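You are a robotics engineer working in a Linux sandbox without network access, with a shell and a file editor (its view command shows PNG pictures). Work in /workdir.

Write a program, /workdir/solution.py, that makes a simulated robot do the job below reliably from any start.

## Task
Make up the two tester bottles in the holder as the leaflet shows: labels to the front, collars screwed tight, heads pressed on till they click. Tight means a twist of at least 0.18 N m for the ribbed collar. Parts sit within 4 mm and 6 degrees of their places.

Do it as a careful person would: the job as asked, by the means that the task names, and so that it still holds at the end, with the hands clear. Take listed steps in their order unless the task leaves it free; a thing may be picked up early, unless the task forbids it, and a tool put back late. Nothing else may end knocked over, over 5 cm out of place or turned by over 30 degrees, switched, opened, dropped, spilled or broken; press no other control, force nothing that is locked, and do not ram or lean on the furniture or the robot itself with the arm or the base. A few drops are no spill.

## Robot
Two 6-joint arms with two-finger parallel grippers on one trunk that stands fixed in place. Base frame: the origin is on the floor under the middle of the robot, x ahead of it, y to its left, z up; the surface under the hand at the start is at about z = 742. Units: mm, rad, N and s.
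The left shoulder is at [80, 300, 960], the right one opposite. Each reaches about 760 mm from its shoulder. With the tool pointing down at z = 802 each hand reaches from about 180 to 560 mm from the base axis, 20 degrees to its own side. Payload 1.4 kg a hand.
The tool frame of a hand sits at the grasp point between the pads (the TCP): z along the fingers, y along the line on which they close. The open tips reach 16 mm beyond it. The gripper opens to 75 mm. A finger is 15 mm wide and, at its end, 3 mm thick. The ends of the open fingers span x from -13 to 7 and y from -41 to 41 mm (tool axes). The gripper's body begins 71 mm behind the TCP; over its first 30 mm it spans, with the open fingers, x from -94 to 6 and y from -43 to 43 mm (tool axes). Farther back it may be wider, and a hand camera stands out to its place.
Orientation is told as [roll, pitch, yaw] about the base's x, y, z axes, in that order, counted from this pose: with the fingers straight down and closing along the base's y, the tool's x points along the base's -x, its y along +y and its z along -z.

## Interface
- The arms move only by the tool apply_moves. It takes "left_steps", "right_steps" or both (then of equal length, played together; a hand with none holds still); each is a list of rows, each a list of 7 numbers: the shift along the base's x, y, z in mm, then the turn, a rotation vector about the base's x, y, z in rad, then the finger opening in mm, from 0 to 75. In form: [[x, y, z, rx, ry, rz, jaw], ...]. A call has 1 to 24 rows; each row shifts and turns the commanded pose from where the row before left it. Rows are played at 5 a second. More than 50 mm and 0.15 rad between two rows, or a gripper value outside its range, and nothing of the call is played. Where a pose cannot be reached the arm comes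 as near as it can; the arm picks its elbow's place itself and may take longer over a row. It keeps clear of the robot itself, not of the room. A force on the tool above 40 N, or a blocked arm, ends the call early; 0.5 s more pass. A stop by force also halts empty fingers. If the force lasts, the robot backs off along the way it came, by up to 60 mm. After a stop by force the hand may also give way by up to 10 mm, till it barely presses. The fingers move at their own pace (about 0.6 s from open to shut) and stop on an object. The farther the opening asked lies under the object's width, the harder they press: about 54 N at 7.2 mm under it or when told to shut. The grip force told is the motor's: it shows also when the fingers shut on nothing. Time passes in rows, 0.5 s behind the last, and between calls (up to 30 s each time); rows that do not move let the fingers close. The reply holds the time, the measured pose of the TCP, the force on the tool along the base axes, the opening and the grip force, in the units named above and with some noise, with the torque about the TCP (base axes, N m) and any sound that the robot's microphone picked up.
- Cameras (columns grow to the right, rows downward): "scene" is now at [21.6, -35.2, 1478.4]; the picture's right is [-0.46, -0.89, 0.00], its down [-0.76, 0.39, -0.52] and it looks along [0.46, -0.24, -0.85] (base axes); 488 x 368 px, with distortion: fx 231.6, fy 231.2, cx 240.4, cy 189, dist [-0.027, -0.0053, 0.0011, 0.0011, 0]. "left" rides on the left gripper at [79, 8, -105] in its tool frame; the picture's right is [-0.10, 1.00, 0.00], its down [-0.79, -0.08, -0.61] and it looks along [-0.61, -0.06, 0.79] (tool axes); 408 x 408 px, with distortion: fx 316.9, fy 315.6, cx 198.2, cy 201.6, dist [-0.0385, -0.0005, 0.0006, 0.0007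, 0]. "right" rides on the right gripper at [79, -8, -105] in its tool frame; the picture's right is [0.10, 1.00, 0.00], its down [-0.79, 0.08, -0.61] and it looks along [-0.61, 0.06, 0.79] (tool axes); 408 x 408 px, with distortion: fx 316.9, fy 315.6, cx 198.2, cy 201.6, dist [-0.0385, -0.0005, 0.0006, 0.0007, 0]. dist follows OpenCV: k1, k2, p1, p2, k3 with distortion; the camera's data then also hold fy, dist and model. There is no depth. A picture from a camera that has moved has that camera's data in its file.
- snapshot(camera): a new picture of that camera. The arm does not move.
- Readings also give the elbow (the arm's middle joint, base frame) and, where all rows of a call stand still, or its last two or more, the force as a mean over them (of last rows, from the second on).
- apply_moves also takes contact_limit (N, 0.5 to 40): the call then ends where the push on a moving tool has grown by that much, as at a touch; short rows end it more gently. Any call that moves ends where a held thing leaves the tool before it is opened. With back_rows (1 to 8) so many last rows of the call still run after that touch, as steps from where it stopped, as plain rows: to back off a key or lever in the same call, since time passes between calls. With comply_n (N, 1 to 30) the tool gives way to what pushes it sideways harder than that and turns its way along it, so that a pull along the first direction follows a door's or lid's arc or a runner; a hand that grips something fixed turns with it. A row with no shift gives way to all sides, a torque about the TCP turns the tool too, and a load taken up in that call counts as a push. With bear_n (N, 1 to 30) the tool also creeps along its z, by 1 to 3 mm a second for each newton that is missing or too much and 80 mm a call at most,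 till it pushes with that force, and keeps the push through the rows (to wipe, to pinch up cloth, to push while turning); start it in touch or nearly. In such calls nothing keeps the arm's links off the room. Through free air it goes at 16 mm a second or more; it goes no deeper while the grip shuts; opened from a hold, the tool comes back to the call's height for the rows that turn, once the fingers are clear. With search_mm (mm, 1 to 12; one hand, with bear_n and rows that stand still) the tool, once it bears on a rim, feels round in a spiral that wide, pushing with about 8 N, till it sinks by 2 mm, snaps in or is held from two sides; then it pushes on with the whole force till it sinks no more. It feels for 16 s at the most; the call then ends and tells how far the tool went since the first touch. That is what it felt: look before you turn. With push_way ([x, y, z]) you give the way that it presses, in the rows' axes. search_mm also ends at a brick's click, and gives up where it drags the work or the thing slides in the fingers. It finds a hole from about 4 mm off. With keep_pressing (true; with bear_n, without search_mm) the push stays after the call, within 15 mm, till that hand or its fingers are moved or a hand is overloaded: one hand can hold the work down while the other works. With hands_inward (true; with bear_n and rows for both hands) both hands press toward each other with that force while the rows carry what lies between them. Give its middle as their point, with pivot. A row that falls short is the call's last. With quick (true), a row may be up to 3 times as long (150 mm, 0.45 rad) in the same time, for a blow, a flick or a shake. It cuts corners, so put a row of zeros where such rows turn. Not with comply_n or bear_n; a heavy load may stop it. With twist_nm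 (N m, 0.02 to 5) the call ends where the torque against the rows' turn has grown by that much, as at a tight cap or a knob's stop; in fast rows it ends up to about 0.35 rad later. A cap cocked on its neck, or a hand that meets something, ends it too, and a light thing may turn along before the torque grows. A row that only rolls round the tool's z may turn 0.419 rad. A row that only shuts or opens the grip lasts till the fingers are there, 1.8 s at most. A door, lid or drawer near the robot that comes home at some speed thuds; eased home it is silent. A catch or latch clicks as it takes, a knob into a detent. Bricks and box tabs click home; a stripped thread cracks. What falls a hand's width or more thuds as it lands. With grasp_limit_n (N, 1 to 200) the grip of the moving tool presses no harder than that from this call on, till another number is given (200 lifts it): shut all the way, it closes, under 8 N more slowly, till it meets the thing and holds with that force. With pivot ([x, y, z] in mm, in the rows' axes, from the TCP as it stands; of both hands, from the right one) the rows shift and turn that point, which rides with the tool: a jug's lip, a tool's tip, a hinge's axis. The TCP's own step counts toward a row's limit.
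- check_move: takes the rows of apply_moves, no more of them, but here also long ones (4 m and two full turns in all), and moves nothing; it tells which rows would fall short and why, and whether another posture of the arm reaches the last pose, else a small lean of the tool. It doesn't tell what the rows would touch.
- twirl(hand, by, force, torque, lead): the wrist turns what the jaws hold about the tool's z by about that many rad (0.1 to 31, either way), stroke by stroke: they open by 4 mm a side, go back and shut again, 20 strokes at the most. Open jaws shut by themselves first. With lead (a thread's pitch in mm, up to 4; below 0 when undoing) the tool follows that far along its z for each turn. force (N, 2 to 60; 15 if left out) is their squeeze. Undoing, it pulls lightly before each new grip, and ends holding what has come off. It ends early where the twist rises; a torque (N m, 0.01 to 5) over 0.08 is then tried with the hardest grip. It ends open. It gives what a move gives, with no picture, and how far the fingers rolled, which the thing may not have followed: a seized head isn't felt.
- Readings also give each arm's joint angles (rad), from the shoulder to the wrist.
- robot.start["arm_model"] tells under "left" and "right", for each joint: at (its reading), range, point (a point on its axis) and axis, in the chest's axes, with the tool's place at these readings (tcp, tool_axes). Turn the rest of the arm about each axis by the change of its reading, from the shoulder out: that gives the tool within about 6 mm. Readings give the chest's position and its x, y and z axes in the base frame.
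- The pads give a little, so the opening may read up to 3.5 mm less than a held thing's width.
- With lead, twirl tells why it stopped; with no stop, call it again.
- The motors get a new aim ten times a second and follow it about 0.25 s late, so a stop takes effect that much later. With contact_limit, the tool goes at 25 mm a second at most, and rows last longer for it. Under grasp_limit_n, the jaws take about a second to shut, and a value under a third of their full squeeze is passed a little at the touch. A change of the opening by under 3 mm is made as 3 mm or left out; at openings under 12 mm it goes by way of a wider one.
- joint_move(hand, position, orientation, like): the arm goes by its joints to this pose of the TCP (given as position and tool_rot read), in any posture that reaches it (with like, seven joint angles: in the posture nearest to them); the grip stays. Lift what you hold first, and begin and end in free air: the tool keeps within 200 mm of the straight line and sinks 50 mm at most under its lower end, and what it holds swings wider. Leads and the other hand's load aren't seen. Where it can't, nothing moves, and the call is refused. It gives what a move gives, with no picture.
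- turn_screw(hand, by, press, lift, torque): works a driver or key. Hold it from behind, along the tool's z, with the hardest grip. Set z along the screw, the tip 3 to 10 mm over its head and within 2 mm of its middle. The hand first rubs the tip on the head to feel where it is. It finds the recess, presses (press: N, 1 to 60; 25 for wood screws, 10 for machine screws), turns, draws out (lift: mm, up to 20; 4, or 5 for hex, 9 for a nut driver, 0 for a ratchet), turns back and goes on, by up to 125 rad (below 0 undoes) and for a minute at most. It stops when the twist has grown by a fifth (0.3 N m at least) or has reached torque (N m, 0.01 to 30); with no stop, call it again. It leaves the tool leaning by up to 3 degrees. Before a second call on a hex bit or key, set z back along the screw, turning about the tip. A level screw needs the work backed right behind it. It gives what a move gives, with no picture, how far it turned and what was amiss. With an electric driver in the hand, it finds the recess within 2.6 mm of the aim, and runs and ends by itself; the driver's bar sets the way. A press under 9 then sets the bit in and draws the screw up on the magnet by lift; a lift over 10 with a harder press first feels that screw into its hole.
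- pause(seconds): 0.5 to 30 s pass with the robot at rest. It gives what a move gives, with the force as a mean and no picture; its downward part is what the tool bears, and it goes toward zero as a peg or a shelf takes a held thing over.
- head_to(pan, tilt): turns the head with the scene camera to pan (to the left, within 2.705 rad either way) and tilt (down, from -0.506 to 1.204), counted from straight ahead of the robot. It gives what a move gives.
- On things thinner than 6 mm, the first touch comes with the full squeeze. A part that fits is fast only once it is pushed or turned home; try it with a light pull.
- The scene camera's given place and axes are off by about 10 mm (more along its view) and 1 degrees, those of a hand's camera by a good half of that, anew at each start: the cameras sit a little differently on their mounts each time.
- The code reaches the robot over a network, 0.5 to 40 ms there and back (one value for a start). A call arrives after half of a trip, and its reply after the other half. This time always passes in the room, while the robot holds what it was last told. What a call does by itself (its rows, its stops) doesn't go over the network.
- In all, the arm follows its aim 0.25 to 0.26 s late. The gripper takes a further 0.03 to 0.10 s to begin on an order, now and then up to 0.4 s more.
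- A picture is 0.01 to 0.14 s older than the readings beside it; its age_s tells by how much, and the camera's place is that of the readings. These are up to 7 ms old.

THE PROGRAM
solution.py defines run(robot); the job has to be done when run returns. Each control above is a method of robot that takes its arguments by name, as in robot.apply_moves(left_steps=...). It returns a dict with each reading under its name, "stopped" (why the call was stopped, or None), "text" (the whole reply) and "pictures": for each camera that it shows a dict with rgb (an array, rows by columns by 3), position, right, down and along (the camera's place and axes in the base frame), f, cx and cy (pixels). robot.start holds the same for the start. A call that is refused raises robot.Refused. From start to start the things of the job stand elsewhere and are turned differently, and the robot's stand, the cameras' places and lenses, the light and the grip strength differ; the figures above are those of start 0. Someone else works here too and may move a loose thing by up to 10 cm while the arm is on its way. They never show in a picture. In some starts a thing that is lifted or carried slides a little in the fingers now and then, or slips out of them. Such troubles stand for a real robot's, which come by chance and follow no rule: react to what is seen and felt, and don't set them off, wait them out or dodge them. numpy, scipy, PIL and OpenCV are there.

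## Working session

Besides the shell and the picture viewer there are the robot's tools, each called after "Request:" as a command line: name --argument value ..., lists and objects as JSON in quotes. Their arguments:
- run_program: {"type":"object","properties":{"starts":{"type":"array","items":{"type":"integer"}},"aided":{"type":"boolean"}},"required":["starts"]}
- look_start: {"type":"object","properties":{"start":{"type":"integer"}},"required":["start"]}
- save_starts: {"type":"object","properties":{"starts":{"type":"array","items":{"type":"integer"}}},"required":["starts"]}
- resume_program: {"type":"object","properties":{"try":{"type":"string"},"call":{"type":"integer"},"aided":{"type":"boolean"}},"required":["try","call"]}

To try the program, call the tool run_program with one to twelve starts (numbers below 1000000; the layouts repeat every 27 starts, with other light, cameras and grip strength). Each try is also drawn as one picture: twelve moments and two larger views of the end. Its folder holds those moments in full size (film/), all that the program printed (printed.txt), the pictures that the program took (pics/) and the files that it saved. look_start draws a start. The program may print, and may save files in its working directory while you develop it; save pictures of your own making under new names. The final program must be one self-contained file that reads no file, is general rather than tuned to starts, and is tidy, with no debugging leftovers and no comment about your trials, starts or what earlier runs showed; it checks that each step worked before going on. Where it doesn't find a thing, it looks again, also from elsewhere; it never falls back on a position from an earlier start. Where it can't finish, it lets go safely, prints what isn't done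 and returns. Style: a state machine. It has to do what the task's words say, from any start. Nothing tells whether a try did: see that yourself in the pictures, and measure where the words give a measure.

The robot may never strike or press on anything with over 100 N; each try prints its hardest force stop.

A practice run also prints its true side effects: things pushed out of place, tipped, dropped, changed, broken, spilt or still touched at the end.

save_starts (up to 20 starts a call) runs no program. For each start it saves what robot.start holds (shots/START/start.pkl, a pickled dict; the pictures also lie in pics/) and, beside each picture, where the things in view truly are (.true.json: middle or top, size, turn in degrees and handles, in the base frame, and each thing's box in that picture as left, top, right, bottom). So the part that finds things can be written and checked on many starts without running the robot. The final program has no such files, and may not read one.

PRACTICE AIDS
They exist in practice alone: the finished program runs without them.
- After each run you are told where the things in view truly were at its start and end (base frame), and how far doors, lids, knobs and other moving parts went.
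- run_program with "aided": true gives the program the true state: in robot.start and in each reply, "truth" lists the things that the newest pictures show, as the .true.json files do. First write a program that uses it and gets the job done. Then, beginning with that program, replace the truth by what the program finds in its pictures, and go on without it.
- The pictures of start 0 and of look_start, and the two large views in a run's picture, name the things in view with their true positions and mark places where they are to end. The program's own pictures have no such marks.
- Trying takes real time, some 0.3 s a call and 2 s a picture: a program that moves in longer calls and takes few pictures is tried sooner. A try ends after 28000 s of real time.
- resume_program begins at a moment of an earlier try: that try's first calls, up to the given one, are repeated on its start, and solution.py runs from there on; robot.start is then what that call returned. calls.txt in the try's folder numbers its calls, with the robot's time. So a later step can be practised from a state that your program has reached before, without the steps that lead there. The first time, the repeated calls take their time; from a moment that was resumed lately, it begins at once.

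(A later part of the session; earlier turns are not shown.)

View /tmp/m.png

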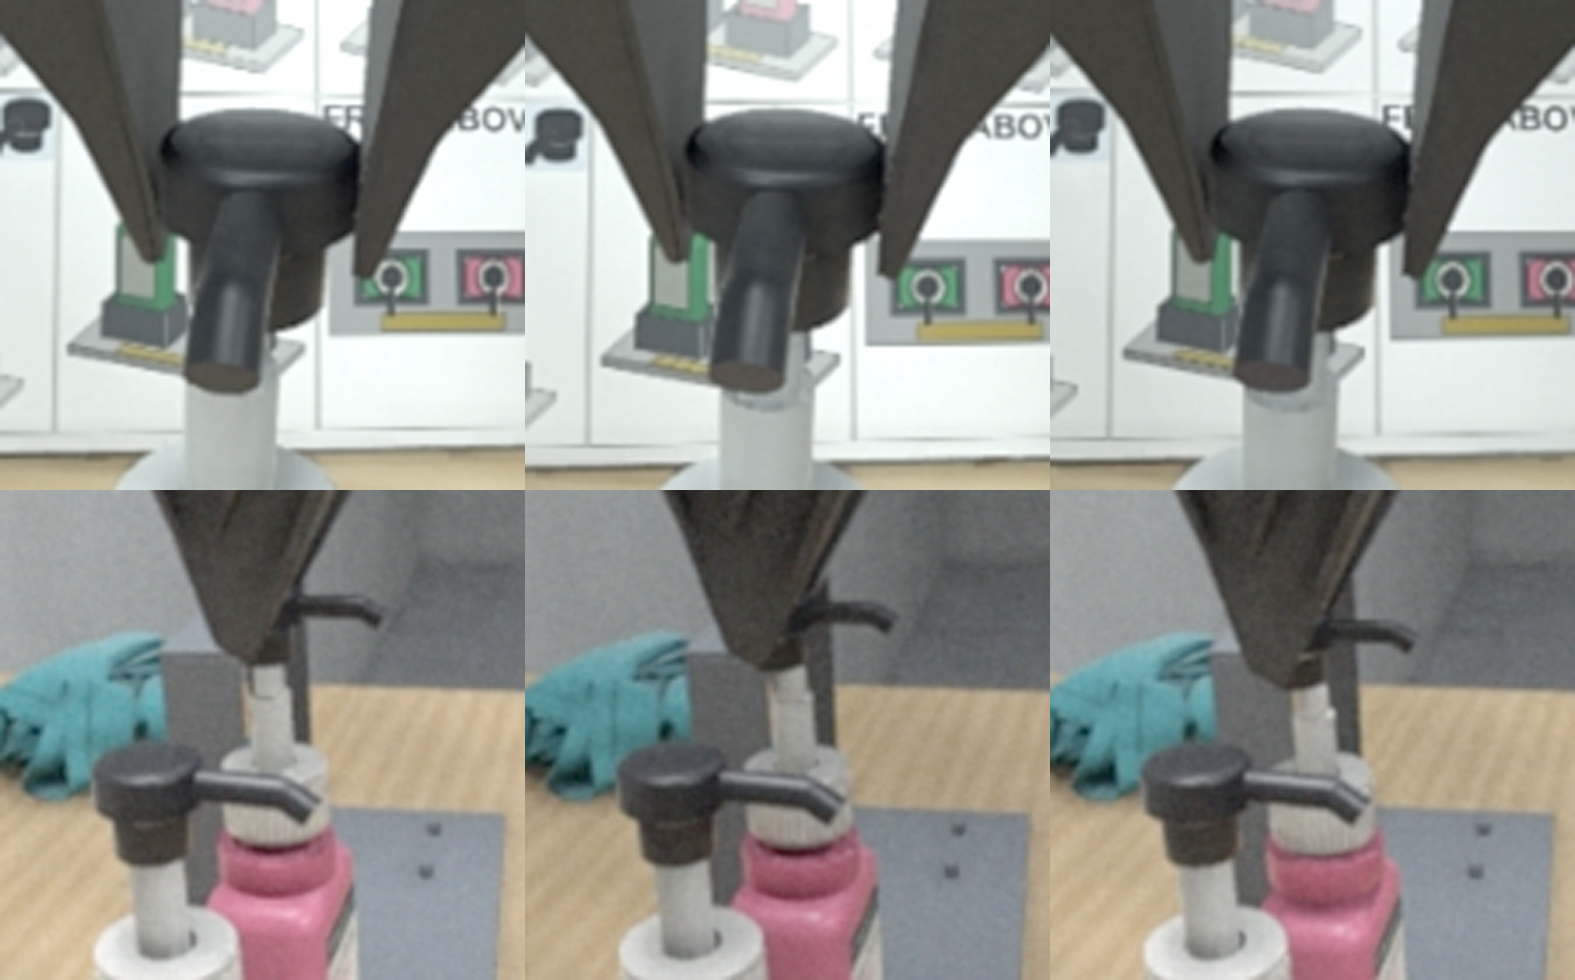

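```bash
cd /workdir; ls; wc -l src/*; cat src/j_job.py
```

```text
dev
ed.py
fin.sh
final_v11.py
lg.sh
mk.sh
pics
runs
shots
solution.py
src
src_v1
src_v10
src_v11
src_v2
src_v3
src_v4
src_v5
src_v6
src_v7
src_v8
src_v9
start0
tab.py
   183 src/a_geometry.py
   264 src/b_shapes.py
   147 src/c_vision.py
   405 src/d_world.py
   163 src/e_finder.py
   417 src/f_planner.py
   153 src/g_hands.py
   128 src/h_eyes.py
   554 src/j_job.py
  2414 total

# ------------------------------------------------------------------------------------------ job

BOTTLE_HOLDS = (Hold(height=147, width=23.4, force=25, pad=(-2, 0, 4)),)
RING_HOLDS = (Hold(height=10.5, width=36.5, force=12, pad=(0, 0, 9)),)
PUMP_HOLDS = (Hold(height=166, width=11.4, force=20, pad=(-1, 0, 6)),
              Hold(height=128, width=13.6, force=20, pad=(0, 0, 11), spare=True),
              *(Hold(height=height, width=5.1, force=20, pad=(0, 0, 12), spare=True) for height in (95, 55, 15)))
COLLAR_HOLDS = (Hold(height=13, width=32, force=20, pad=(-1, 0, 7)),
                Hold(height=10, width=32, force=20, pad=(0, 0, 10.5), spare=True))
HEAD_HOLDS = (Hold(height=16, width=24, force=30, pad=(-1, 0, 6), azimuths=(-20, -10, 0, 10, 20, 160, 170, 180, 190, 200)),
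              Hold(height=14.5, width=24, force=20, pad=(0, 0, 12), azimuths=(-130, -50, 0, 50, 130, 180), spare=True),
              Hold(height=3, width=16.6, force=20, pad=(0, 0, 11), spare=True))
PUMP_SEAT = NECK_TOP - FLANGE
RACK_PLACES = shift([(RACK_X, y, RACK_TOP - FLANGE) for y in (RACK_HOLE_Y, -RACK_HOLE_Y)])
THREAD_LENGTH, THREAD_PITCH = 6.0, 3.0
FIRM_GRIP, HARDEST_PRESS, EMPTY_GAP = 45, 31, 2
SCREWING, PROVING = (29, 0.45), (11, 0.38)  # the pace of a stroke and the twist that ends it
PROOFS = 3  # how often in a row a tight collar has to withstand the twist anew
SKID = 1 * DEG  # how far the hand may turn in such a proof, for each stroke that the collar has withstood
STILL = 0.6 * DEG  # a collar that seems to turn less than this has stayed
SNAP_TURN = 2 * DEG  # how far a head turns clockwise as it goes home
SETBACKS_PER_STEP, PICKS_PER_STEP = 8, 16


def leaflet(world):
    """The steps in the leaflet's order, the green bottle's part before the pink one's."""
    steps = [Step(bottle, BOTTLE_HOLDS, world.holder, shift((POCKET_X, y, PLATE_TOP)), (POCKET_TOP - PLATE_TOP,))
             for bottle, y in zip(world.bottles, (POCKET_Y, -POCKET_Y))]
    for parts, holds, seat, gates, proud in ((world.rings, RING_HOLDS, SHOULDER_TOP, (NECK_TOP - SHOULDER_TOP,), 0),
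                                             (world.pumps, PUMP_HOLDS, PUMP_SEAT, (FLANGE + 2, 36), 0),
                                             (world.collars, COLLAR_HOLDS, NECK_TOP - 15, (53, 35, 25, 16), THREAD_LENGTH),
                                             (world.heads, HEAD_HOLDS, PUMP_SEAT + STEM_STEP, (STEM_TOP - STEM_STEP,), 0)):
        steps += [Step(part, holds, bottle, shift(seat * Z), gates, proud) for part, bottle in zip(parts, world.bottles)]
    return steps


class State(Enum):
    SURVEY = auto()
    INSPECT = auto()
    CHOOSE = auto()
    LOCATE = auto()
    PICK = auto()
    RAKE = auto()
    HAND_OVER = auto()
    SET_ASIDE = auto()
    CARRY = auto()
    INSERT = auto()
    PRESS = auto()
    RELEASE = auto()
    CHECK = auto()
    TIGHTEN = auto()
    RECOVER = auto()
    FINISH = auto()
    DONE = auto()


class Job:
    """The state machine. Each state is a method that gives the next state, or raises Trouble."""

    def __init__(self, robot):
        self.robot, self.world = robot, World(robot.start)
        self.planner = Planner(self.world)
        self.hands = {arm: Hand(robot, self.planner, arm) for arm in self.world.arms.values()}
        self.eyes = Eyes(robot, self.planner, self.hands)
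        self.steps = leaflet(self.world)
        self.step, self.transfer = self.steps[0], None
        self.state = self.fallback = State.SURVEY
        self.failures = (Trouble, robot.Refused, ValueError)

    @property
    def hand(self):
        return self.hands[self.transfer.arm]

    @property
    def helper(self):
        return self.hands[self.world.other(self.transfer.arm)]

    def run(self):
        while self.state is not State.DONE:
            self.advance()

    def advance(self):
        try:
            self.state = getattr(self, self.state.name.lower())()
        except self.failures as trouble:
            print(f"{self.step}: {trouble}")
            self.step.setbacks += 1
            self.state = State.RECOVER if self.step.setbacks <= SETBACKS_PER_STEP else State.FINISH

    def survey(self):
        """Clears the view and finds the large things with the head's camera, or else with the raised hands."""
        world, (left, right) = self.world, self.hands.values()
        for hand in (left, right):
            hand.swing()
            self.eyes.set_camera(hand.arm)
        wanted = [world.holder, world.pump_board, *world.bottles, world.bottle_board]
        for thing in wanted:
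            world.lose(thing)
        for hand, angle in ((None, 0), (None, 25), (None, -25), (left, -20), (right, -20), (None, 10), (None, -10)):
            if hand:
                hand.swing(angle * DEG)
                self.eyes.look(hand.arm.name)
            else:
                self.robot.head_to(pan=angle * DEG, tilt=1.0)
                self.eyes.look("scene")
            if all(thing.known or self.eyes.find(thing, origin(world.holder.pose) if world.holder.known else BENCH_MIDDLE, 480)
                   for thing in wanted):
                for bottle in world.bottles:
                    self.eyes.find(bottle, origin(bottle.pose), 50)
                self.fallback = State.INSPECT
                return State.INSPECT
            if hand:
                hand.swing()
        raise Trouble(f"the {next(thing.name for thing in wanted if not thing.known)} is not to be seen")

    def inspect(self):
        """Looks at the work with each hand, which finds the small parts and the arm's own errors."""
        world = self.world
        for arm, board, parts in ((world.arms["left"], world.bottle_board, world.rings),
                                  (world.arms["right"], world.pump_board, world.collars + world.heads)):
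            middle = carry(world.holder.pose, 30 * Z)
            for part in parts:
                world.lose(part, board.pose)
            self.hands[world.other(arm)].park()
            self.eyes.go_and_look(arm, middle, distance=400, behind=[world.holder])
            for aside in (-25 * DEG, 25 * DEG):
                spot = carry(board.pose, 60 * Z)
                matches = self.eyes.go_and_look(arm, spot, arm.bearing(spot) + aside, 300)
                for part in parts:
                    if not part.known or matches[part].due > 30 and matches[part].share < 0.65:
                        self.eyes.find(part, spot, 220)
            if board is world.pump_board:
                for pump, place in zip(world.pumps, board.pose @ RACK_PLACES):
                    world.put(pump, place, spread((1, 1, 0), (1.5, 1.5, 0.3)), board, frame=place @ shift(FLANGE * Z))
                self.eyes.go_and_look(arm, carry(board.pose, (RACK_X, 0, RACK_TOP)), distance=260, dip=20 * DEG, behind=[board])
            for aside in (-30 * DEG, 30 * DEG):
                self.eyes.go_and_look(arm, middle, arm.bearing(middle) + aside, 240, behind=[world.holder])
            self.hands[arm].park()
        self.fallback = State.CHOOSE
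        return State.CHOOSE

    def choose(self):
        """Takes the first step that is not done, after a glance whether the large things still stand where they did."""
        step = next((step for step in self.steps if not step.done), None)
        if step is None:
            return State.FINISH
        self.step = step
        self.eyes.glance("scene")
        if step.placed:
            return State.TIGHTEN
        if not step.part.known:
            return State.LOCATE
        if not step.part.hand:
            return State.PICK
        if self.transfer.stop is None:
            return State.CARRY
        return State.HAND_OVER if self.transfer.sequel else State.SET_ASIDE

    def views_of(self, point, dip, behind=()):
        """Brings one hand's camera after the other to see a point."""
        for arm in sorted(self.hands, key=lambda arm: -arm.side * point[1]):
            self.hands[self.world.other(arm)].park()
            azimuth = arm.bearing(point) + self.world.random.normal(0, 0.15 * self.step.setbacks)
            if self.eyes.go_and_look(arm, point, azimuth, 260, dip, behind):
                yield arm

    def locate(self):
        """Searches for the part: in the seat or the rack that it may have dropped into, then on the bench, from
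        the place where it was last seen outward."""
        world, step, part = self.world, self.step, self.step.part
        last = carry(part.pose, part.shape.middle) * (X + Y) + origin(world.table.pose) * Z
        nests = [(step.base, step.seat @ shift(step.proud * Z), State.CHECK)]
        nests += [(world.pump_board, place, State.PICK) for pump, place in zip(world.pumps, RACK_PLACES) if pump is part]
        for base, place, onward in nests:
            pinch = place @ shift(step.hold.height * Z)
            if np.linalg.norm((origin(base.pose @ pinch) - last)[:2]) < 70:
                for _ in self.views_of(origin(base.pose @ pinch), 25 * DEG, [base, *world.stack_on(base)]):
                    if self.eyes.confirm(part, base.pose @ place, base.pose @ pinch, base):
                        return onward
        for spot in self.search_spots(last):
            for arm in self.views_of(spot + 55 * Z, 55 * DEG):
                if any(self.eyes.examine(arm, part, hint) for hint in self.eyes.hints(part, spot, 250)):
                    return State.PICK
        raise Trouble("it is nowhere to be seen")

    def search_spots(self, last):
        """Where to look: at the last place, where the head's camera makes the part out, and round about."""
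        yield last
        for hand in self.hands.values():
            hand.park()
        self.eyes.look("scene")
        yield from self.eyes.hints(self.step.part, last, 450)
        yield from last + 170 * compass(6)

    def pick(self):
        """Grips the part and lifts it free."""
        self.step.picks += 1
        if self.step.picks > PICKS_PER_STEP:
            raise Trouble("no grip on it has served")
        if not self.plan_transfer():
            return State.RAKE
        self.helper.park()
        self.grasp(self.transfer)
        self.hand.move(shift(self.planner.lift_height(self.step.part) * Z) @ self.hand.arm.pose)
        return State.CHOOSE

    def grasp(self, transfer):
        """Goes up to the part under the hand's camera and shuts the fingers on it."""
        world, part = self.world, self.step.part
        hand, arm, hold, grip = self.hands[transfer.arm], transfer.arm, transfer.hold, transfer.grip
        hand.open(min(hand.opening, hold.opening))
        hand.travel(backed_off(part.pose @ grip))
        hand.open(hold.opening)
        world.loosen(part, spread((0, 0, 3), (2, 2, 0)), shift(origin(part.pose @ grip)))
        self.expect(self.eyes.glance(arm.name)[part].good)
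        self.check_heading(self.eyes.picture)
        hand.move(backed_off(part.pose @ grip, 18))
        self.keep_in_sight(arm)
        hand.settle(part.pose @ grip, 0.8)
        self.keep_in_sight(arm)
        hand.shut(hold.force)
        if not -5 < arm.gap - hold.width < 2 or arm.gap < EMPTY_GAP:
            self.step.misses += (arm.pose,)
            raise Trouble("the fingers missed it")
        self.transfer = transfer
        self.take_up()

    def plan_transfer(self):
        """Finds a grip, if need be with a narrow opening or a spare hold. Of two parts that are alike,
        the other may go first."""
        step = self.step
        alike = [each for each in self.steps if each.part.shape is step.part.shape and each.part.known and not each.placed]
        for spares, slack, each in itertools.product((False, True), (16, 8), alike):
            self.transfer = cheapest(self.planner.transfer(replace(step, part=each.part), replace(hold, slack=slack))
                                     for hold in step.holds if (hold.spare or each.toppled) == spares)
            if self.transfer:
                step.part, each.part = each.part, step.part
                return True
        return False

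    def rake(self):
        """Draws a part that can't be gripped where it is into the open with the shut fingers."""
        part, stroke = self.step.part, self.planner.rake(self.step)
        if not stroke:
            self.world.lose(part)
            raise Trouble("it can't be got at")
        arm, (outside, *tools), run = stroke
        hand, ways = self.hands[arm], shift(-origin(part.pose)) @ tools
        self.hands[self.world.other(arm)].park()
        hand.open(0.0)
        hand.travel(outside)
        for way in ways:
            self.eyes.look(arm.name)
            hand.move(shift(origin(part.pose)) @ way, 6)
        hand.move(outside)
        self.world.lose(part, shift(run) @ part.pose)
        return State.LOCATE

    def expect(self, seen):
        """A part that is not seen at its place counts as missing, unless a hand holds it."""
        if not seen:
            self.step.missing = not self.step.part.hand
            raise Trouble("it is not where it was")

    def keep_in_sight(self, arm):
        """Looks that the part is still before the fingers, and twice if it does not seem so."""
        part = self.step.part
        self.expect(not self.eyes.look(arm.name)[part].bad or self.eyes.track(part, arm.name, spread(1, 3), arm.pose).good)

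    def check_heading(self, *pictures):
        if not self.step.part.shape.round and not self.eyes.heading_holds(self.step.part, pictures):
            raise Trouble("it faces another way than it seemed")

    def take_up(self):
        """Enters the part as held: the fingers have brought its axis into their middle plane."""
        part, arm = self.step.part, self.transfer.arm
        across, pinch = arm.pose[:3, 1], carry(part.pose, self.transfer.hold.height * Z)
        centred = aligned(part.pose, z_axis(part.pose) - across * (across @ z_axis(part.pose)), pinch)
        centred = shift(across * (across @ (origin(arm.pose) - pinch))) @ centred
        self.world.put(part, centred, spread(3, (1.5, 0.7, 1.5)), beside=arm, hand=arm, frame=arm.pose)

    def as_turned(self, goal, height=0.0):
        """The part's pose at a goal or a height over it, but turned about its own axis as it is now."""
        return pose(aligned(self.step.part.pose, z_axis(goal))[:3, :3], carry(goal, height * Z))

    def tool_for(self, goal):
        """The tool pose that brings the held part to a goal; a round part keeps its heading."""
        part = self.step.part
        return (self.as_turned(goal) if part.shape.round else goal) @ inverse(part.local)

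    def watch(self, sway=0.0):
        """Looks with both hands how the held part sits in the fingers and over its base, which a touch may sway."""
        world, part, base, tool = self.world, self.step.part, self.step.base, self.hand.arm.pose
        if base in world.bottles:
            world.jostle(world.stack_on(base), spread((0.5, 0.5, 0.3), (0.3, 0.3, 0)), base.pose)
            world.tie(base, world.holder, aligned(base.pose, z_axis(world.holder.pose)), spread((sway + 0.1, sway + 0.1, 90), 100))
        self.world.loosen(part, spread(0.7, 0.4), tool)
        return [self.eyes.track(part, hand.arm.name, spread((2, 6, 2), (3, 1, 3)), tool) for hand in (self.hand, self.helper)]

    def bring_helper(self, points, behind, goal):
        """Has the free hand look at the held part from the side, clear of the working arm's way to a goal and back."""
        arm, tool = self.transfer.arm, self.tool_for(goal)
        tools = [*stepped(arm.pose, np.linspace(0, 1, 5)[:, None] * step_between(arm.pose, tool)), backed_off(tool),
                 *turn_about(origin(tool), Z, np.array([-4, 4]) * DEG) @ tool]
        swept = [body for joints in arm.solve(np.array(tools)) for body in arm.bulk_at(joints, self.transfer.hold.opening)]
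        facing = np.arctan2(-arm.pose[0, 1], arm.pose[1, 1])
        return self.eyes.go_and_look(self.helper.arm, points, facing + arm.side * 85 * DEG, 220, 20 * DEG, behind, swept)

    def hand_over(self):
        """Holds a part that was picked up the wrong way round out to the other hand."""
        part, giver, hold = self.step.part, self.hand, self.transfer.hold
        self.helper.park()
        giver.travel(self.transfer.stop @ self.transfer.grip)
        self.world.loosen(part, spread((2, 6, 2), (2, 0.5, 2)), giver.arm.pose)
        self.bring_helper(carry(part.pose, self.step.hold.height * Z), [part], part.pose)
        if not any(match.good for match in self.watch()):
            raise Trouble("it can't be made out in the fingers")
        picks = [[0 if arm is giver.arm else np.inf] for arm in self.hands]
        meeting = self.planner.handover(self.step, hold, inverse(part.local)[None], np.array(picks))
        if meeting is None:
            return State.SET_ASIDE
        self.helper.park()
        giver.travel(meeting.stop @ meeting.grip)
        self.grasp(meeting.sequel)
        giver.open(hold.opening)
        giver.withdraw()
        return State.CHOOSE

    def set_aside(self):
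        """Puts the part down on the table, to take it again with another grip."""
        part, hand, stop = self.step.part, self.hand, self.transfer.stop
        if stop is None or self.transfer.sequel or joint_room(hand.arm.solve(stop @ inverse(part.local))) < 0.03:
            if part in self.world.pumps and not self.transfer.hold.spare and self.hang_up():
                return State.CHOOSE
            stop = self.planner.nearest_stop(part, self.transfer.hold)
        self.helper.park()
        hand.travel(shift(30 * Z) @ stop @ inverse(part.local))
        self.bring_helper(carry(part.pose, part.shape.middle), [part], stop)
        for height, stride in ((6, 6), (0, 3)):
            self.watch()
            stop = self.as_turned(stop)
            hand.move(self.tool_for(shift(height * Z) @ stop), stride)
        self.let_go()
        self.world.set_down(part, stop, 3)
        hand.withdraw()
        if not self.eyes.look(hand.arm.name)[part].good or self.step.setbacks > 1:
            self.world.lose(part)
        return State.CHOOSE

    def hang_up(self):
        """Puts a pump back into its rack; tells whether the hand could reach that."""
        step, world = self.step, self.world
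        self.step = replace(step, base=world.pump_board, seat=RACK_PLACES[world.pumps.index(step.part)])
        try:
            if self.carry() is State.INSERT:
                self.insert()
                self.release()
                self.check()
        finally:
            self.step = step
        return not step.part.hand

    def let_go(self):
        part, hand = self.step.part, self.hand
        self.world.put(part, part.pose, spread(2, 2), beside=part, frame=hand.arm.pose)
        hand.open(self.transfer.hold.opening)

    def carry(self):
        """Brings the part over its seat."""
        step, hand, arm = self.step, self.hand, self.transfer.arm
        part, rise = step.part, step.entry + self.planner.HOVER
        tools = step.goal @ turn(Z, np.arange(0, 360, 5) * DEG if part.shape.round else np.zeros(1)) @ inverse(part.local)
        stack = self.world.stack_on(step.base)
        cost = self.planner.handling_cost(arm, tools, rise, self.transfer.hold, stack + [part])
        if not np.isfinite(cost.min()):
            return State.SET_ASIDE
        self.helper.park()
        hand.travel(shift(rise * Z) @ tools[cost.argmin()])
        self.world.jostle(stack, (1 + step.setbacks) * spread((0, 0, 1), (1, 1, 0)), step.base.pose)
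        self.world.loosen(part, spread((1, 3, 1), (1.5, 0.3, 1.5)), arm.pose)
        mouth = carry(step.goal, np.outer(step.entry + np.array([-10, 0, 15]), Z))
        if self.bring_helper(mouth, stack + [part], step.goal)[step.base].bad:
            raise Trouble(f"the {step.base.name} is not where it was")
        if not any(match.good for match in self.watch()):
            raise Trouble("it can't be made out in the fingers")
        if np.linalg.norm(step_between(arm.pose, self.tool_for(step.goal))[:3]) > 14 * DEG:
            raise Trouble("it has turned in the fingers")
        return State.PRESS if part in self.world.heads else State.INSERT

    def line_up(self, above):
        """Steers the held part by sight to a pose in the frame of its seat."""
        for _ in range(4):
            self.hand.settle(self.tool_for(self.step.goal @ above), 0.7)
            self.watch()
            if np.linalg.norm((origin(self.step.offset) - origin(above))[:2]) < 1:
                break

    def insert(self):
        """Lowers the part through each narrow place; where it catches, it is lifted and tried a little aside."""
        step, hand = self.step, self.hand
        for gate in step.gates:
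            for tries, aside in enumerate([0 * Z, 0 * Z, *1.3 * compass(4)]):
                if tries or gate == step.entry or np.linalg.norm(origin(step.offset) - (gate + 4) * Z) > 1.5:
                    self.line_up(shift((gate + 4) * Z + aside))
                hand.move(self.tool_for(step.goal @ shift((gate - 6) * Z + aside)), 5)
                self.watch(sway=2)
                if origin(step.offset)[2] < gate - 2:
                    break
            else:
                raise Trouble("it catches on the way to its seat")
        hand.move(self.tool_for(step.goal @ shift((step.proud + 0.3) * Z)), 5)
        if hand.lag() > 8:
            raise Trouble("it is held up over its seat")
        return State.RELEASE

    def press(self):
        """Presses the head on until it clicks. It can't be turned after that, so its nozzle is checked first."""
        step, hand, ahead = self.step, self.hand, turn(Z, SNAP_TURN)
        hand.shut(FIRM_GRIP)
        self.eyes.look(hand.arm.name)
        close_view = self.eyes.picture
        self.check_heading(self.eyes.snapshot(self.helper.arm.name), close_view)
        self.line_up(ahead @ shift((step.entry + 3) * Z))
        hand.move(self.tool_for(step.goal @ ahead @ shift((step.entry - 2) * Z)), 3)
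        home = self.tool_for(step.goal @ ahead)
        step.done = hand.press(home, HARDEST_PRESS)
        hand.move(home)
        return State.RELEASE

    def release(self):
        self.world.jostle(self.world.stack_on(self.step.base), spread((0, 0, 0.5), (0.7, 0.7, 0)), self.step.base.pose)
        self.let_go()
        self.hand.withdraw()
        return State.CHECK

    def check(self):
        """Sees whether the part stays at its seat; the head's camera has the best view of a label."""
        step, world = self.step, self.world
        if step.part in world.bottles:
            self.eyes.look("scene")
        pinch = step.part.pose @ shift(step.hold.height * Z)
        near, far = sorted(self.hands, key=lambda arm: np.linalg.norm(origin(arm.pose) - origin(pinch)))
        seen = any([self.eyes.track(step.part, arm.name, spread(5, 4), pinch).good for arm in (far, near)])
        self.expect(seen or step.done)
        if not step.sits(step.proud):
            self.eyes.track(step.part, far.name, spread(5, 4), pinch)
        if not seen or not step.sits(step.proud):
            raise Trouble("it does not sit right")
        if step.part in world.heads and not step.done and origin(step.offset)[2] > 1.2:
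            raise Trouble("it did not click")
        world.tie(step.part, step.base, self.as_turned(step.goal, step.proud), spread((0.3, 0.3, 30), (3, 3, 0.4)))
        step.placed, step.done = True, not step.proud
        return State.CHOOSE

    def tighten(self):
        """Takes the collar with a grip that has room to turn, and screws it tight."""
        step, world = self.step, self.world
        arm, tools = self.planner.stroke(step)
        hand, grips = self.hands[arm], inverse(step.goal) @ tools
        self.transfer = Transfer(arm, step.hold, grips[0])
        self.helper.park()
        hand.open(min(hand.opening, step.hold.opening))
        hand.travel(backed_off(shift(step.proud * Z) @ tools[0]))
        hand.open(step.hold.opening)
        world.jostle(world.stack_on(step.base), step.setbacks * spread(0.5, (1, 1, 0)), step.base.pose)
        step.placed = not self.eyes.track(step.part, arm.name, spread(1, (1, 1, step.proud)), step.goal).bad
        self.expect(step.placed)
        proud = np.clip(origin(step.offset)[2], 0, step.proud)
        hand.move(shift(proud * Z) @ step.goal @ grips[0])
        self.eyes.look(arm.name)
        tight = self.screw(grips, proud)
        hand.withdraw()
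        world.jostle(world.stack_on(step.base), spread((0.1, 0.1, 2), (1.5, 1.5, 0)), step.base.pose)
        for each in self.steps:
            if each.base is step.base and each.placed:
                play = 1.2 if each.part in world.rings else 0.4
                world.put(each.part, each.goal, spread((0.2, 0.2, 0), (play, play, 2 if each is step else 0.3)), step.base,
                          frame=step.goal)
        if not self.eyes.look(arm.name)[step.part].good or not step.sits() or not tight:
            raise Trouble("it did not go down tight")
        step.done = True
        return State.CHOOSE

    def screw(self, grips, proud):
        """Turns the collar stroke by stroke until it keeps withstanding the twist from a new grip and is seen to stay
        as the fingers let go; tells whether it came to that. The longer it has withstood, the more the pads may skid."""
        step, hand, arm = self.step, self.hand, self.hand.arm
        swept, withstood = np.abs(np.unwrap(heading(grips)) - heading(grips[0])), []
        for _ in range(int(6 * np.pi / swept[-1]) + 10 * PROOFS):
            heights = np.maximum(proud - swept / (2 * np.pi) * THREAD_PITCH, 0)
            hand.shut(FIRM_GRIP)
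            start, tools = arm.pose, shift(np.outer(heights - 0.7 * (proud > 0), Z)) @ step.goal @ grips
            resisted = hand.twist(tools, *(PROVING if withstood else SCREWING))
            turned = -heading(arm.pose @ inverse(start))
            withstood, proud = ([*withstood, turned], 0.0) if resisted else ([], heights[-1])
            self.world.put(step.part, self.as_turned(step.goal, proud), spread(0, 0), beside=step.part)
            leeway = SKID * len(withstood)
            if len(withstood) > PROOFS and max(withstood[-PROOFS:]) < leeway and self.spring_back() < STILL + leeway / 40:
                return True
            hand.open(step.hold.opening)
            hand.follow(arm.solve(shift(proud * Z) @ step.goal @ grips[swept <= max(turned, 0)][::-1]), 45)
        return False

    def spring_back(self):
        """Lets go of a tight collar and sees how far its ribs and the bottle turn at that."""
        step, hand = self.step, self.hand
        angle, ribs = self.eyes.turning(step.part, step.base, hand.arm.name)
        hand.open(step.hold.opening)
        new_angle, new_ribs = self.eyes.turning(step.part, step.base, hand.arm.name)
        reach = len(ribs) // RIBS // 2
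        slip = max(range(-reach, reach), key=lambda places: np.roll(ribs, places) @ new_ribs)
        return np.hypot(2 * np.pi * slip / len(ribs), new_angle - angle)

    def recover(self):
        """Gets the hands clear after a setback, and notes a part that has left the fingers or its place. A head that
        is on its stem is never pulled at; any other part that keeps giving trouble is taken anew."""
        step = self.step
        hands = sorted(self.hands.values(), key=lambda hand: hand.load is not None)
        for hand in hands:
            hand.keep_still()
            if hand.load and hand.arm.gap < EMPTY_GAP:
                self.world.lose(hand.load)
            if hand.load in self.world.heads and step.is_in():
                return State.RELEASE
            with contextlib.suppress(Trouble):
                hand.get_clear()
        if step.part.hand and step.setbacks % 2 == 0:
            return State.SET_ASIDE
        for hand in hands:
            if not hand.load:
                hand.park()
        if step.missing:
            step.missing = False
            self.world.lose(step.part)
        return self.fallback

    def finish(self):
        """Puts down what is still held, draws the hands clear and tells what is not done."""
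        for means in (self.release,) if self.step.is_in() else (self.set_aside, self.release):
            with contextlib.suppress(*self.failures):
                if self.step.part.hand:
                    means()
        for hand in self.hands.values():
            with contextlib.suppress(*self.failures):
                hand.get_clear()
                hand.park()
        undone = [str(step) for step in self.steps if not (step.placed and step.done)]
        print("Not done: " + "; ".join(undone) if undone else "Both testers are made up.")
        return State.DONE


def run(robot):
    Job(robot).run()
```

```bash
cd /workdir; cat src/g_hands.py src/h_eyes.py; sed -n 1,110p src/f_planner.py
```

```text
# --------------------------------------------------------------------------------------- moving

class Hand:
    """Moves one arm and its fingers. Poses are the tool's true ones, as far as the world knows them."""
    ROWS = 24
    PARKED = 50 * DEG
    GIVE_PER_NM = 1 / np.array([80, 80, 80, 10, 10, 10]) + Arm.SAG_PER_NM

    def __init__(self, robot, planner, arm):
        self.robot, self.planner, self.world, self.arm = robot, planner, planner.world, arm
        self.aim, self.opening, self.reply = arm.read_pose, WIDE_OPEN, robot.start

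    @property
    def load(self):
        return next((thing for thing in self.world.things if thing.hand is self.arm), None)

    def play(self, aims, **options):
        """Leads the commanded pose through some aims, a row for each."""
        poses = np.array([self.aim, *aims])
        steps = step_between(poses[:-1], poses[1:])
        rows = np.column_stack([steps[:, 3:], steps[:, :3], [self.opening] * len(steps)]).tolist()
        for first in range(0, len(rows), self.ROWS):
            self.reply = self.robot.apply_moves(**{self.arm.name + "_steps": rows[first:first + self.ROWS]}, **options)
            for arm in self.world.arms.values():
                arm.take_readings(self.reply)
            if self.reply["stopped"] or "short" in self.reply["text"]:
                self.aim = self.arm.read_pose
                raise Trouble(f"the {self.arm.name} arm {self.reply['stopped'] or 'fell short'}")
        self.aim = poses[-1]

    def lag(self):
        """How far the tool stands from its aim: under 3 mm in free air, more where it touches something."""
        return np.linalg.norm(origin(self.aim) - origin(self.arm.read_pose))

    def bearing(self):
        """The force with which the tool presses down."""
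        return self.reply[self.arm.name + "_contact_force"][2]

    def follow(self, joints, stride, **options):
        """Moves along a close row of joint readings, by up to stride mm a row and gentler at both ends."""
        joints = np.vstack([joints_for(self.arm.side, self.aim), joints])
        if joint_room(joints).min() < min(0, joint_room(joints[0])):
            raise Trouble(f"the {self.arm.name} arm is at the end of its reach")
        poses = link_frames(self.arm.side, joints)[-1]
        pieces = step_between(poses[:-1], poses[1:])
        lengths = np.maximum(np.linalg.norm(pieces[:, 3:], axis=1), 330 * np.linalg.norm(pieces[:, :3], axis=1))
        covered = np.concatenate([[0], np.cumsum(lengths)])
        pace = np.ones(int(covered[-1] / stride) + 2)
        pace[[0, -1]] = 0.5
        marks = np.cumsum(pace) / pace.sum() * covered[-1]
        self.play(link_frames(self.arm.side, np.column_stack([np.interp(marks, covered, joint) for joint in joints.T]))[-1], **options)
        if self.lag() < 3:
            self.aim = stepped(self.aim, 0.3 * step_between(self.aim, self.arm.read_pose))

    def move(self, tool, stride=12):
        """Moves straight to a pose."""
        start = self.arm.frames(joints_for(self.arm.side, self.aim))[-1]
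        self.follow(self.arm.solve(stepped(start, np.linspace(0, 1, 30)[1:, None] * step_between(start, tool))), stride)

    def withdraw(self, tool=None):
        """Backs off, or moves straight to a pose, with the tool turned as much as the arm's reach needs."""
        turns = np.array(sorted(itertools.product(range(-15, 16, 5), repeat=3), key=np.linalg.norm)) * DEG
        ends = stepped(backed_off(self.arm.pose) if tool is None else tool, np.hstack([turns, 0 * turns]))
        self.move(ends[np.argmax(joint_room(self.arm.solve(ends)) > 0.02)])

    def get_clear(self):
        """Lifts the load free; without one, opens the fingers and backs off from whatever is close."""
        arm = self.arm
        if self.load:
            self.withdraw(shift(self.planner.lift_height(self.load) * Z) @ arm.pose)
        elif min(self.planner.clearance(arm, arm.joints)) < 12:
            self.open(self.opening or min(arm.gap + 12, WIDE_OPEN))
            self.withdraw()

    def settle(self, tool, within):
        """Moves to a pose and works off what the joints' friction leaves over; it stays higher if it bears on something."""
        for _ in range(4):
            self.move(tool, 8)
            if self.bearing() > 7:
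                tool = shift(1.5 * Z) @ tool
            elif np.linalg.norm((origin(tool) - origin(self.arm.pose)) * [1, 1, 0.5]) < within:
                break

    def twist(self, tools, stride, torque):
        """Turns what is gripped along a row of poses; tells whether the twist rose to the torque."""
        try:
            self.follow(self.arm.solve(tools[1:]), stride, twist_nm=torque)
        except Trouble:
            if "torque" not in (self.reply["stopped"] or ""):
                raise
            return True
        return False

    def press(self, tool, newtons):
        """Presses straight down through a pose, harder and harder up to a force; tells whether it clicked.
        The aim leads by what each soft joint gives, so that the tool does not swerve."""
        arm = self.arm
        for push in np.arange(1.0, 30, 1.5):
            sunk = np.clip(origin(tool)[2] - origin(arm.pose)[2], -10, 20)
            torques = push * np.concatenate([np.cross(Z, origin(arm.pose)), -Z]) @ arm.joint_twists() / 1000
            self.follow([arm.solve(shift(-sunk * Z) @ tool) + self.GIVE_PER_NM * torques], 10)
            if any(sound in str(self.reply.get("heard")) for sound in ("snap", "click")):
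                return True
            if self.bearing() > newtons:
                break
        return False

    def margin(self):
        """The room to keep on a free way, given how well the hand's place among the things is known."""
        doubts = [self.world.doubt(fixture, self.arm, self.arm.pose)[3:] for fixture in self.world.floor_heights]
        return 15 + 3 * np.linalg.norm(doubts, axis=1).min()

    def sweep(self, waypoints, stride=40):
        """Moves through free air by the joints, after which the tool stands at its aim."""
        self.follow(np.vstack([np.linspace(a, b, 40)[1:] for a, b in zip(waypoints, waypoints[1:])]), stride)
        lag = self.lag()
        if lag > 3:
            self.aim = self.arm.read_pose
        return lag

    def travel(self, tool):
        """Goes to a pose on a free way."""
        for _ in range(2):
            if self.sweep(self.planner.route(self.arm, self.arm.solve(tool), self.margin()), 28 if self.load else 40) < 6:
                return
        raise Trouble(f"the {self.arm.name} arm is held up")

    def rest_pose(self, azimuth):
        return self.arm.foot @ turn(Z, azimuth) @ shift((270, 0, 80)) @ leaning(0, 15 * DEG)

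    def swing(self, outward=PARKED):
        """Draws the hand up and in, then swings it round: safe before anything is known of the bench."""
        side = self.arm.side
        poses = np.array([self.rest_pose(-side * self.arm.joints[0]), self.rest_pose(side * outward)])
        self.sweep([self.arm.joints, *joints_for(side, poses)])

    def park(self):
        home = self.rest_pose(self.arm.side * self.PARKED)
        if np.linalg.norm(origin(home) - origin(self.arm.pose)) > 60:
            self.travel(home)

    def keep_still(self):
        self.play([self.aim] * 2)

    def open(self, opening):
        if self.opening != opening:
            self.opening = opening
            self.keep_still()

    def shut(self, force):
        self.opening = 0.0
        self.play([self.aim] * 3, grasp_limit_n=force)

# -------------------------------------------------------------------------------------- looking

class Eyes:
    """Takes pictures, keeps the world up to date with them, and searches for what is missing."""

    def __init__(self, robot, planner, hands):
        self.robot, self.planner, self.world, self.hands = robot, planner, planner.world, hands
        self.picture = None

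    def snapshot(self, camera):
        self.picture = Picture(camera, self.robot.snapshot(camera=camera)["pictures"][camera])
        return self.world.attend(self.picture)

    def look(self, camera):
        """Updates all known things from a new picture and tells how each matched."""
        known = [thing for thing in self.world.things if thing.known and thing is not self.world.table]
        matches = collections.defaultdict(Match, self.world.observe(self.snapshot(camera), known))
        for bottle in self.world.bottles:
            if matches[bottle].share > 0.4 and self.label_is_behind(bottle):
                self.world.put(bottle, bottle.pose @ turn(Z, np.pi), spread(0, 0), beside=bottle, hand=bottle.hand)
        return matches

    def label_is_behind(self, bottle):
        """Whether the latest picture shows a bottle's label on the side that is taken for its back."""
        picture, camera = self.picture, self.world.camera_pose(self.picture)
        facing = unit(carry(inverse(bottle.pose), origin(camera)) - 80 * Z)[0]
        patch = carry(bottle.pose, [(19.5 * np.sign(facing), y, z) for y in (-10, 0, 10) for z in range(60, 111, 5)])
        sight, pixels = patch - origin(camera), picture.project(carry(inverse(camera), patch))
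        depth = cast(self.world.in_sight(picture.camera, [bottle]), origin(camera), unit(sight), shrink=-4)[0]
        shown = picture.shows(pixels) & (depth > np.linalg.norm(sight, axis=1))
        if abs(facing) < 0.3 or shown.sum() < 9:
            return False
        dye = sample(picture.tone, pixels[shown, None])[:, 0, 1] / PAINT_TONE[bottle.shape.paint, 1]
        return np.mean(dye > 0.55 if facing < 0 else np.abs(dye) < 0.3) > 0.8

    def track(self, thing, camera, slack, frame):
        """Looks at a thing that may have shifted by the slack; tells how it matched."""
        world = self.world
        match = self.look(camera)[thing]
        if match.due >= 10 and match.share < 0.78:
            memory = world.remember()
            world.loosen(thing, slack, frame)
            shifted = world.observe(self.picture, [thing])[thing]
            if shifted.good and shifted.share > match.share + 0.08 and shifted.due > 0.7 * match.due:
                return shifted
            world.recall(memory)
        return match

    def glance(self, camera):
        """Looks, and searches anew for whatever stands loose and does not match any more."""
        matches = self.look(camera)
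        for thing, match in matches.items():
            if match.due >= 40 and match.share < 0.5 and self.world.stands_loose(thing):
                self.find(thing, origin(thing.pose), 140)
        return matches

    def heading_holds(self, thing, pictures):
        """Tries a thing at all headings in some pictures, and turns it if clearly more of its edges show at another.
        A bottle's front and back count as one here."""
        world, trials = self.world, []
        before, front = world.remember(), thing.pose[:3, 0]
        for angle, doubt in [(0, 0)] + [(angle, 1) for angle in range(0, 360, 20)]:
            world.put(thing, thing.pose @ turn(Z, angle * DEG), doubt * spread((0, 0, 8), (1, 1, 0)), thing, thing.hand)
            matches = [world.observe(picture, [thing])[thing] for picture in pictures]
            turned = angle_between(thing.pose[:3, 0], front)
            holds = turned < 12 * DEG or thing in world.bottles and turned > 168 * DEG
            trials.append((sum(match.due * (match.share - 0.5) for match in matches) + 5 * holds, holds, world.remember()))
            world.recall(before)
        _, holds, memory = max(trials, key=lambda trial: trial[0])
        world.recall(before if holds else memory)
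        return holds

    def turning(self, collar, bottle, camera):
        """Looks how a bottle is turned in the holder, and how the light and shade of its collar's ribs run round it."""
        world, memory, outward = self.world, self.world.remember(), compass(50 * RIBS)
        world.jostle(world.stack_on(bottle), spread((0.7, 0.7, 3), (1.2, 1.2, 0.3)), bottle.pose)
        world.loosen(collar, spread(0, 0.4))
        self.look(camera)
        frame = pose(aligned(world.holder.pose, z_axis(bottle.pose))[:3, :3], origin(collar.pose))
        in_camera = inverse(world.camera_pose(self.picture)) @ frame
        side = carry(in_camera, RIB_RADIUS * outward[:, None] + np.outer(np.arange(3, 15, 0.5), Z))
        tone = sample(self.picture.tone, self.picture.project(side))[..., 0].mean(1)
        facing = np.maximum(outward @ unit(origin(inverse(in_camera)) * (X + Y)) - 0.5, 0)
        angle = heading(inverse(frame) @ bottle.pose)
        world.recall(memory)
        return angle, (tone - gaussian_filter1d(tone, 12, mode="wrap")) * np.sqrt(facing)

    def confirm(self, thing, at, frame, beside):
        """Tries whether the latest picture shows a thing at about this pose, and enters it there if so."""
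        memory = self.world.remember()
        self.world.put(thing, at, spread((3, 3, 10), (2, 2, 4)), beside, frame=frame)
        match = self.world.observe(self.picture, [thing])[thing]
        if match.due < 30 or match.share < 0.65:
            self.world.recall(memory)
        return thing.known

    def find(self, thing, near, radius):
        """Looks for a thing in the latest picture."""
        return Finder(self.world, [self.picture], thing, near, radius).find()

    def hints(self, thing, near, radius):
        """Where a thing seems to be in the latest picture."""
        return Finder(self.world, [self.picture], thing, near, radius).hints()

    def examine(self, arm, thing, spot):
        """Looks for a thing at a spot from three sides, which tells how it lies."""
        azimuth = arm.bearing(spot) + self.world.random.normal(0, 0.15)
        pictures = [self.picture for aside, dip in ((-45, 35), (45, 35), (0, 60))
                    if self.go_and_look(arm, spot + 10 * Z, azimuth + aside * DEG, 250, dip * DEG)]
        return bool(pictures) and Finder(self.world, pictures, thing, spot, 120).find()

    def go_and_look(self, arm, points, azimuth=None, distance=280, dip=45 * DEG, behind=(), mate=None):
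        """Brings a hand's camera to see some points; gives the matches, none if there is no such view.
        The mate are the other arm's bodies, if it is going to move."""
        hand, points = self.hands[arm], np.atleast_2d(points)
        azimuth = arm.bearing(points.mean(0)) if azimuth is None else azimuth
        tool = self.planner.viewpoint(arm, points, azimuth, distance, hand.margin() + 10, dip, behind, mate)
        if tool is None:
            return collections.defaultdict(Match)
        hand.travel(tool)
        hand.open(WIDE_OPEN)
        return self.look(arm.name)

    def set_camera(self, arm):
        """Finds how a hand's camera sits on its mount from the outline of the fingers."""
        for opening in (35, WIDE_OPEN):
            self.hands[arm].open(opening)
            self.world.observe(self.snapshot(arm.name), [arm])
# ------------------------------------------------------------------------------------- planning

WIDE_OPEN, TOPPLED = 75.0, 40 * DEG
USUAL_LEANS, ALL_LEANS = np.arange(0, 71, 10), np.arange(-165, 181, 15)


class Trouble(Exception):
    """Something did not go as planned; the job takes stock and tries again."""


@dataclass
class Hold:
    """How a kind of part is gripped: at what height and width, how hard, and where on the pads.
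    A spare hold only serves to bring it to where a proper one can be taken."""
    height: float
    width: float
    force: float
    pad: tuple
    azimuths: tuple = tuple(range(0, 360, 10))
    spare: bool = False
    slack: float = 16.0

    @property
    def opening(self):
        return self.width + self.slack

    def grips(self, leans):
        """Tool poses in the part's frame, by lean and azimuth."""
        axes = leaning(np.array(self.azimuths) * DEG, np.array(leans)[:, None] * DEG)
        return shift(self.height * Z) @ axes @ shift(-np.array(self.pad))


@dataclass
class Step:
    """One part of the leaflet: its seat in the frame of its base, the heights above the seat at which it
    has to pass something narrow, and the height at which it rests until it is screwed or pressed home."""
    part: Thing
    holds: tuple
    base: Thing
    seat: np.ndarray
    gates: tuple
    proud: float = 0.0
    placed: bool = False
    done: bool = False
    missing: bool = False
    setbacks: int = 0
    picks: int = 0
    misses: tuple = ()  # the tool poses at which the fingers did not get the part

    def __str__(self):
        return f"{self.part.name} for the {self.base.name}"

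    @property
    def hold(self):
        return self.holds[0]

    @property
    def entry(self):
        return self.gates[0]

    @property
    def goal(self):
        return self.base.pose @ self.seat

    @property
    def offset(self):
        return inverse(self.goal) @ self.part.pose

    @property
    def toppled(self):
        return tilt(self.part.pose) > TOPPLED

    def leans(self, hold):
        return ALL_LEANS if self.toppled or hold.spare else USUAL_LEANS

    def is_in(self):
        """Whether the part has passed its first gate."""
        return np.linalg.norm(origin(self.offset)[:2]) < 10 and origin(self.offset)[2] < self.entry

    def sits(self, proud=0.0):
        """Whether the part is at its seat, or at most so far above it."""
        middle = carry(self.offset, self.hold.height * Z) - self.hold.height * Z
        return (np.linalg.norm(middle[:2]) < 4 and -3 < middle[2] < proud + 3 and tilt(self.offset) < 6 * DEG
                and (self.part.shape.round or abs(heading(self.offset)) < 5 * DEG))


@dataclass
class Transfer:
    """An arm and a grip that bring a part to its seat, or else to a stop for a new grip: on the table,
    or in the air, where the other hand takes it over with the sequel."""
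    arm: Arm
    hold: Hold
    grip: np.ndarray
    stop: np.ndarray = None
    cost: float = 0.0
    sequel: "Transfer" = None


def cheapest(transfers):
    return min((each for each in transfers if each and np.isfinite(each.cost)), key=lambda each: each.cost, default=None)


def backed_off(tool, mm=45):
    """Where the tool comes from and leaves to: back along the fingers and, in their plane, somewhat up."""
    return tool @ shift(mm * unit(0.6 * tool[..., 2, :3] * (X + Z) - Z))


def finger_balls(opening):
    return np.vstack([shape.balls + [0, side * opening / 2, 0, 0] for side, shape in FINGERS.items()])
```

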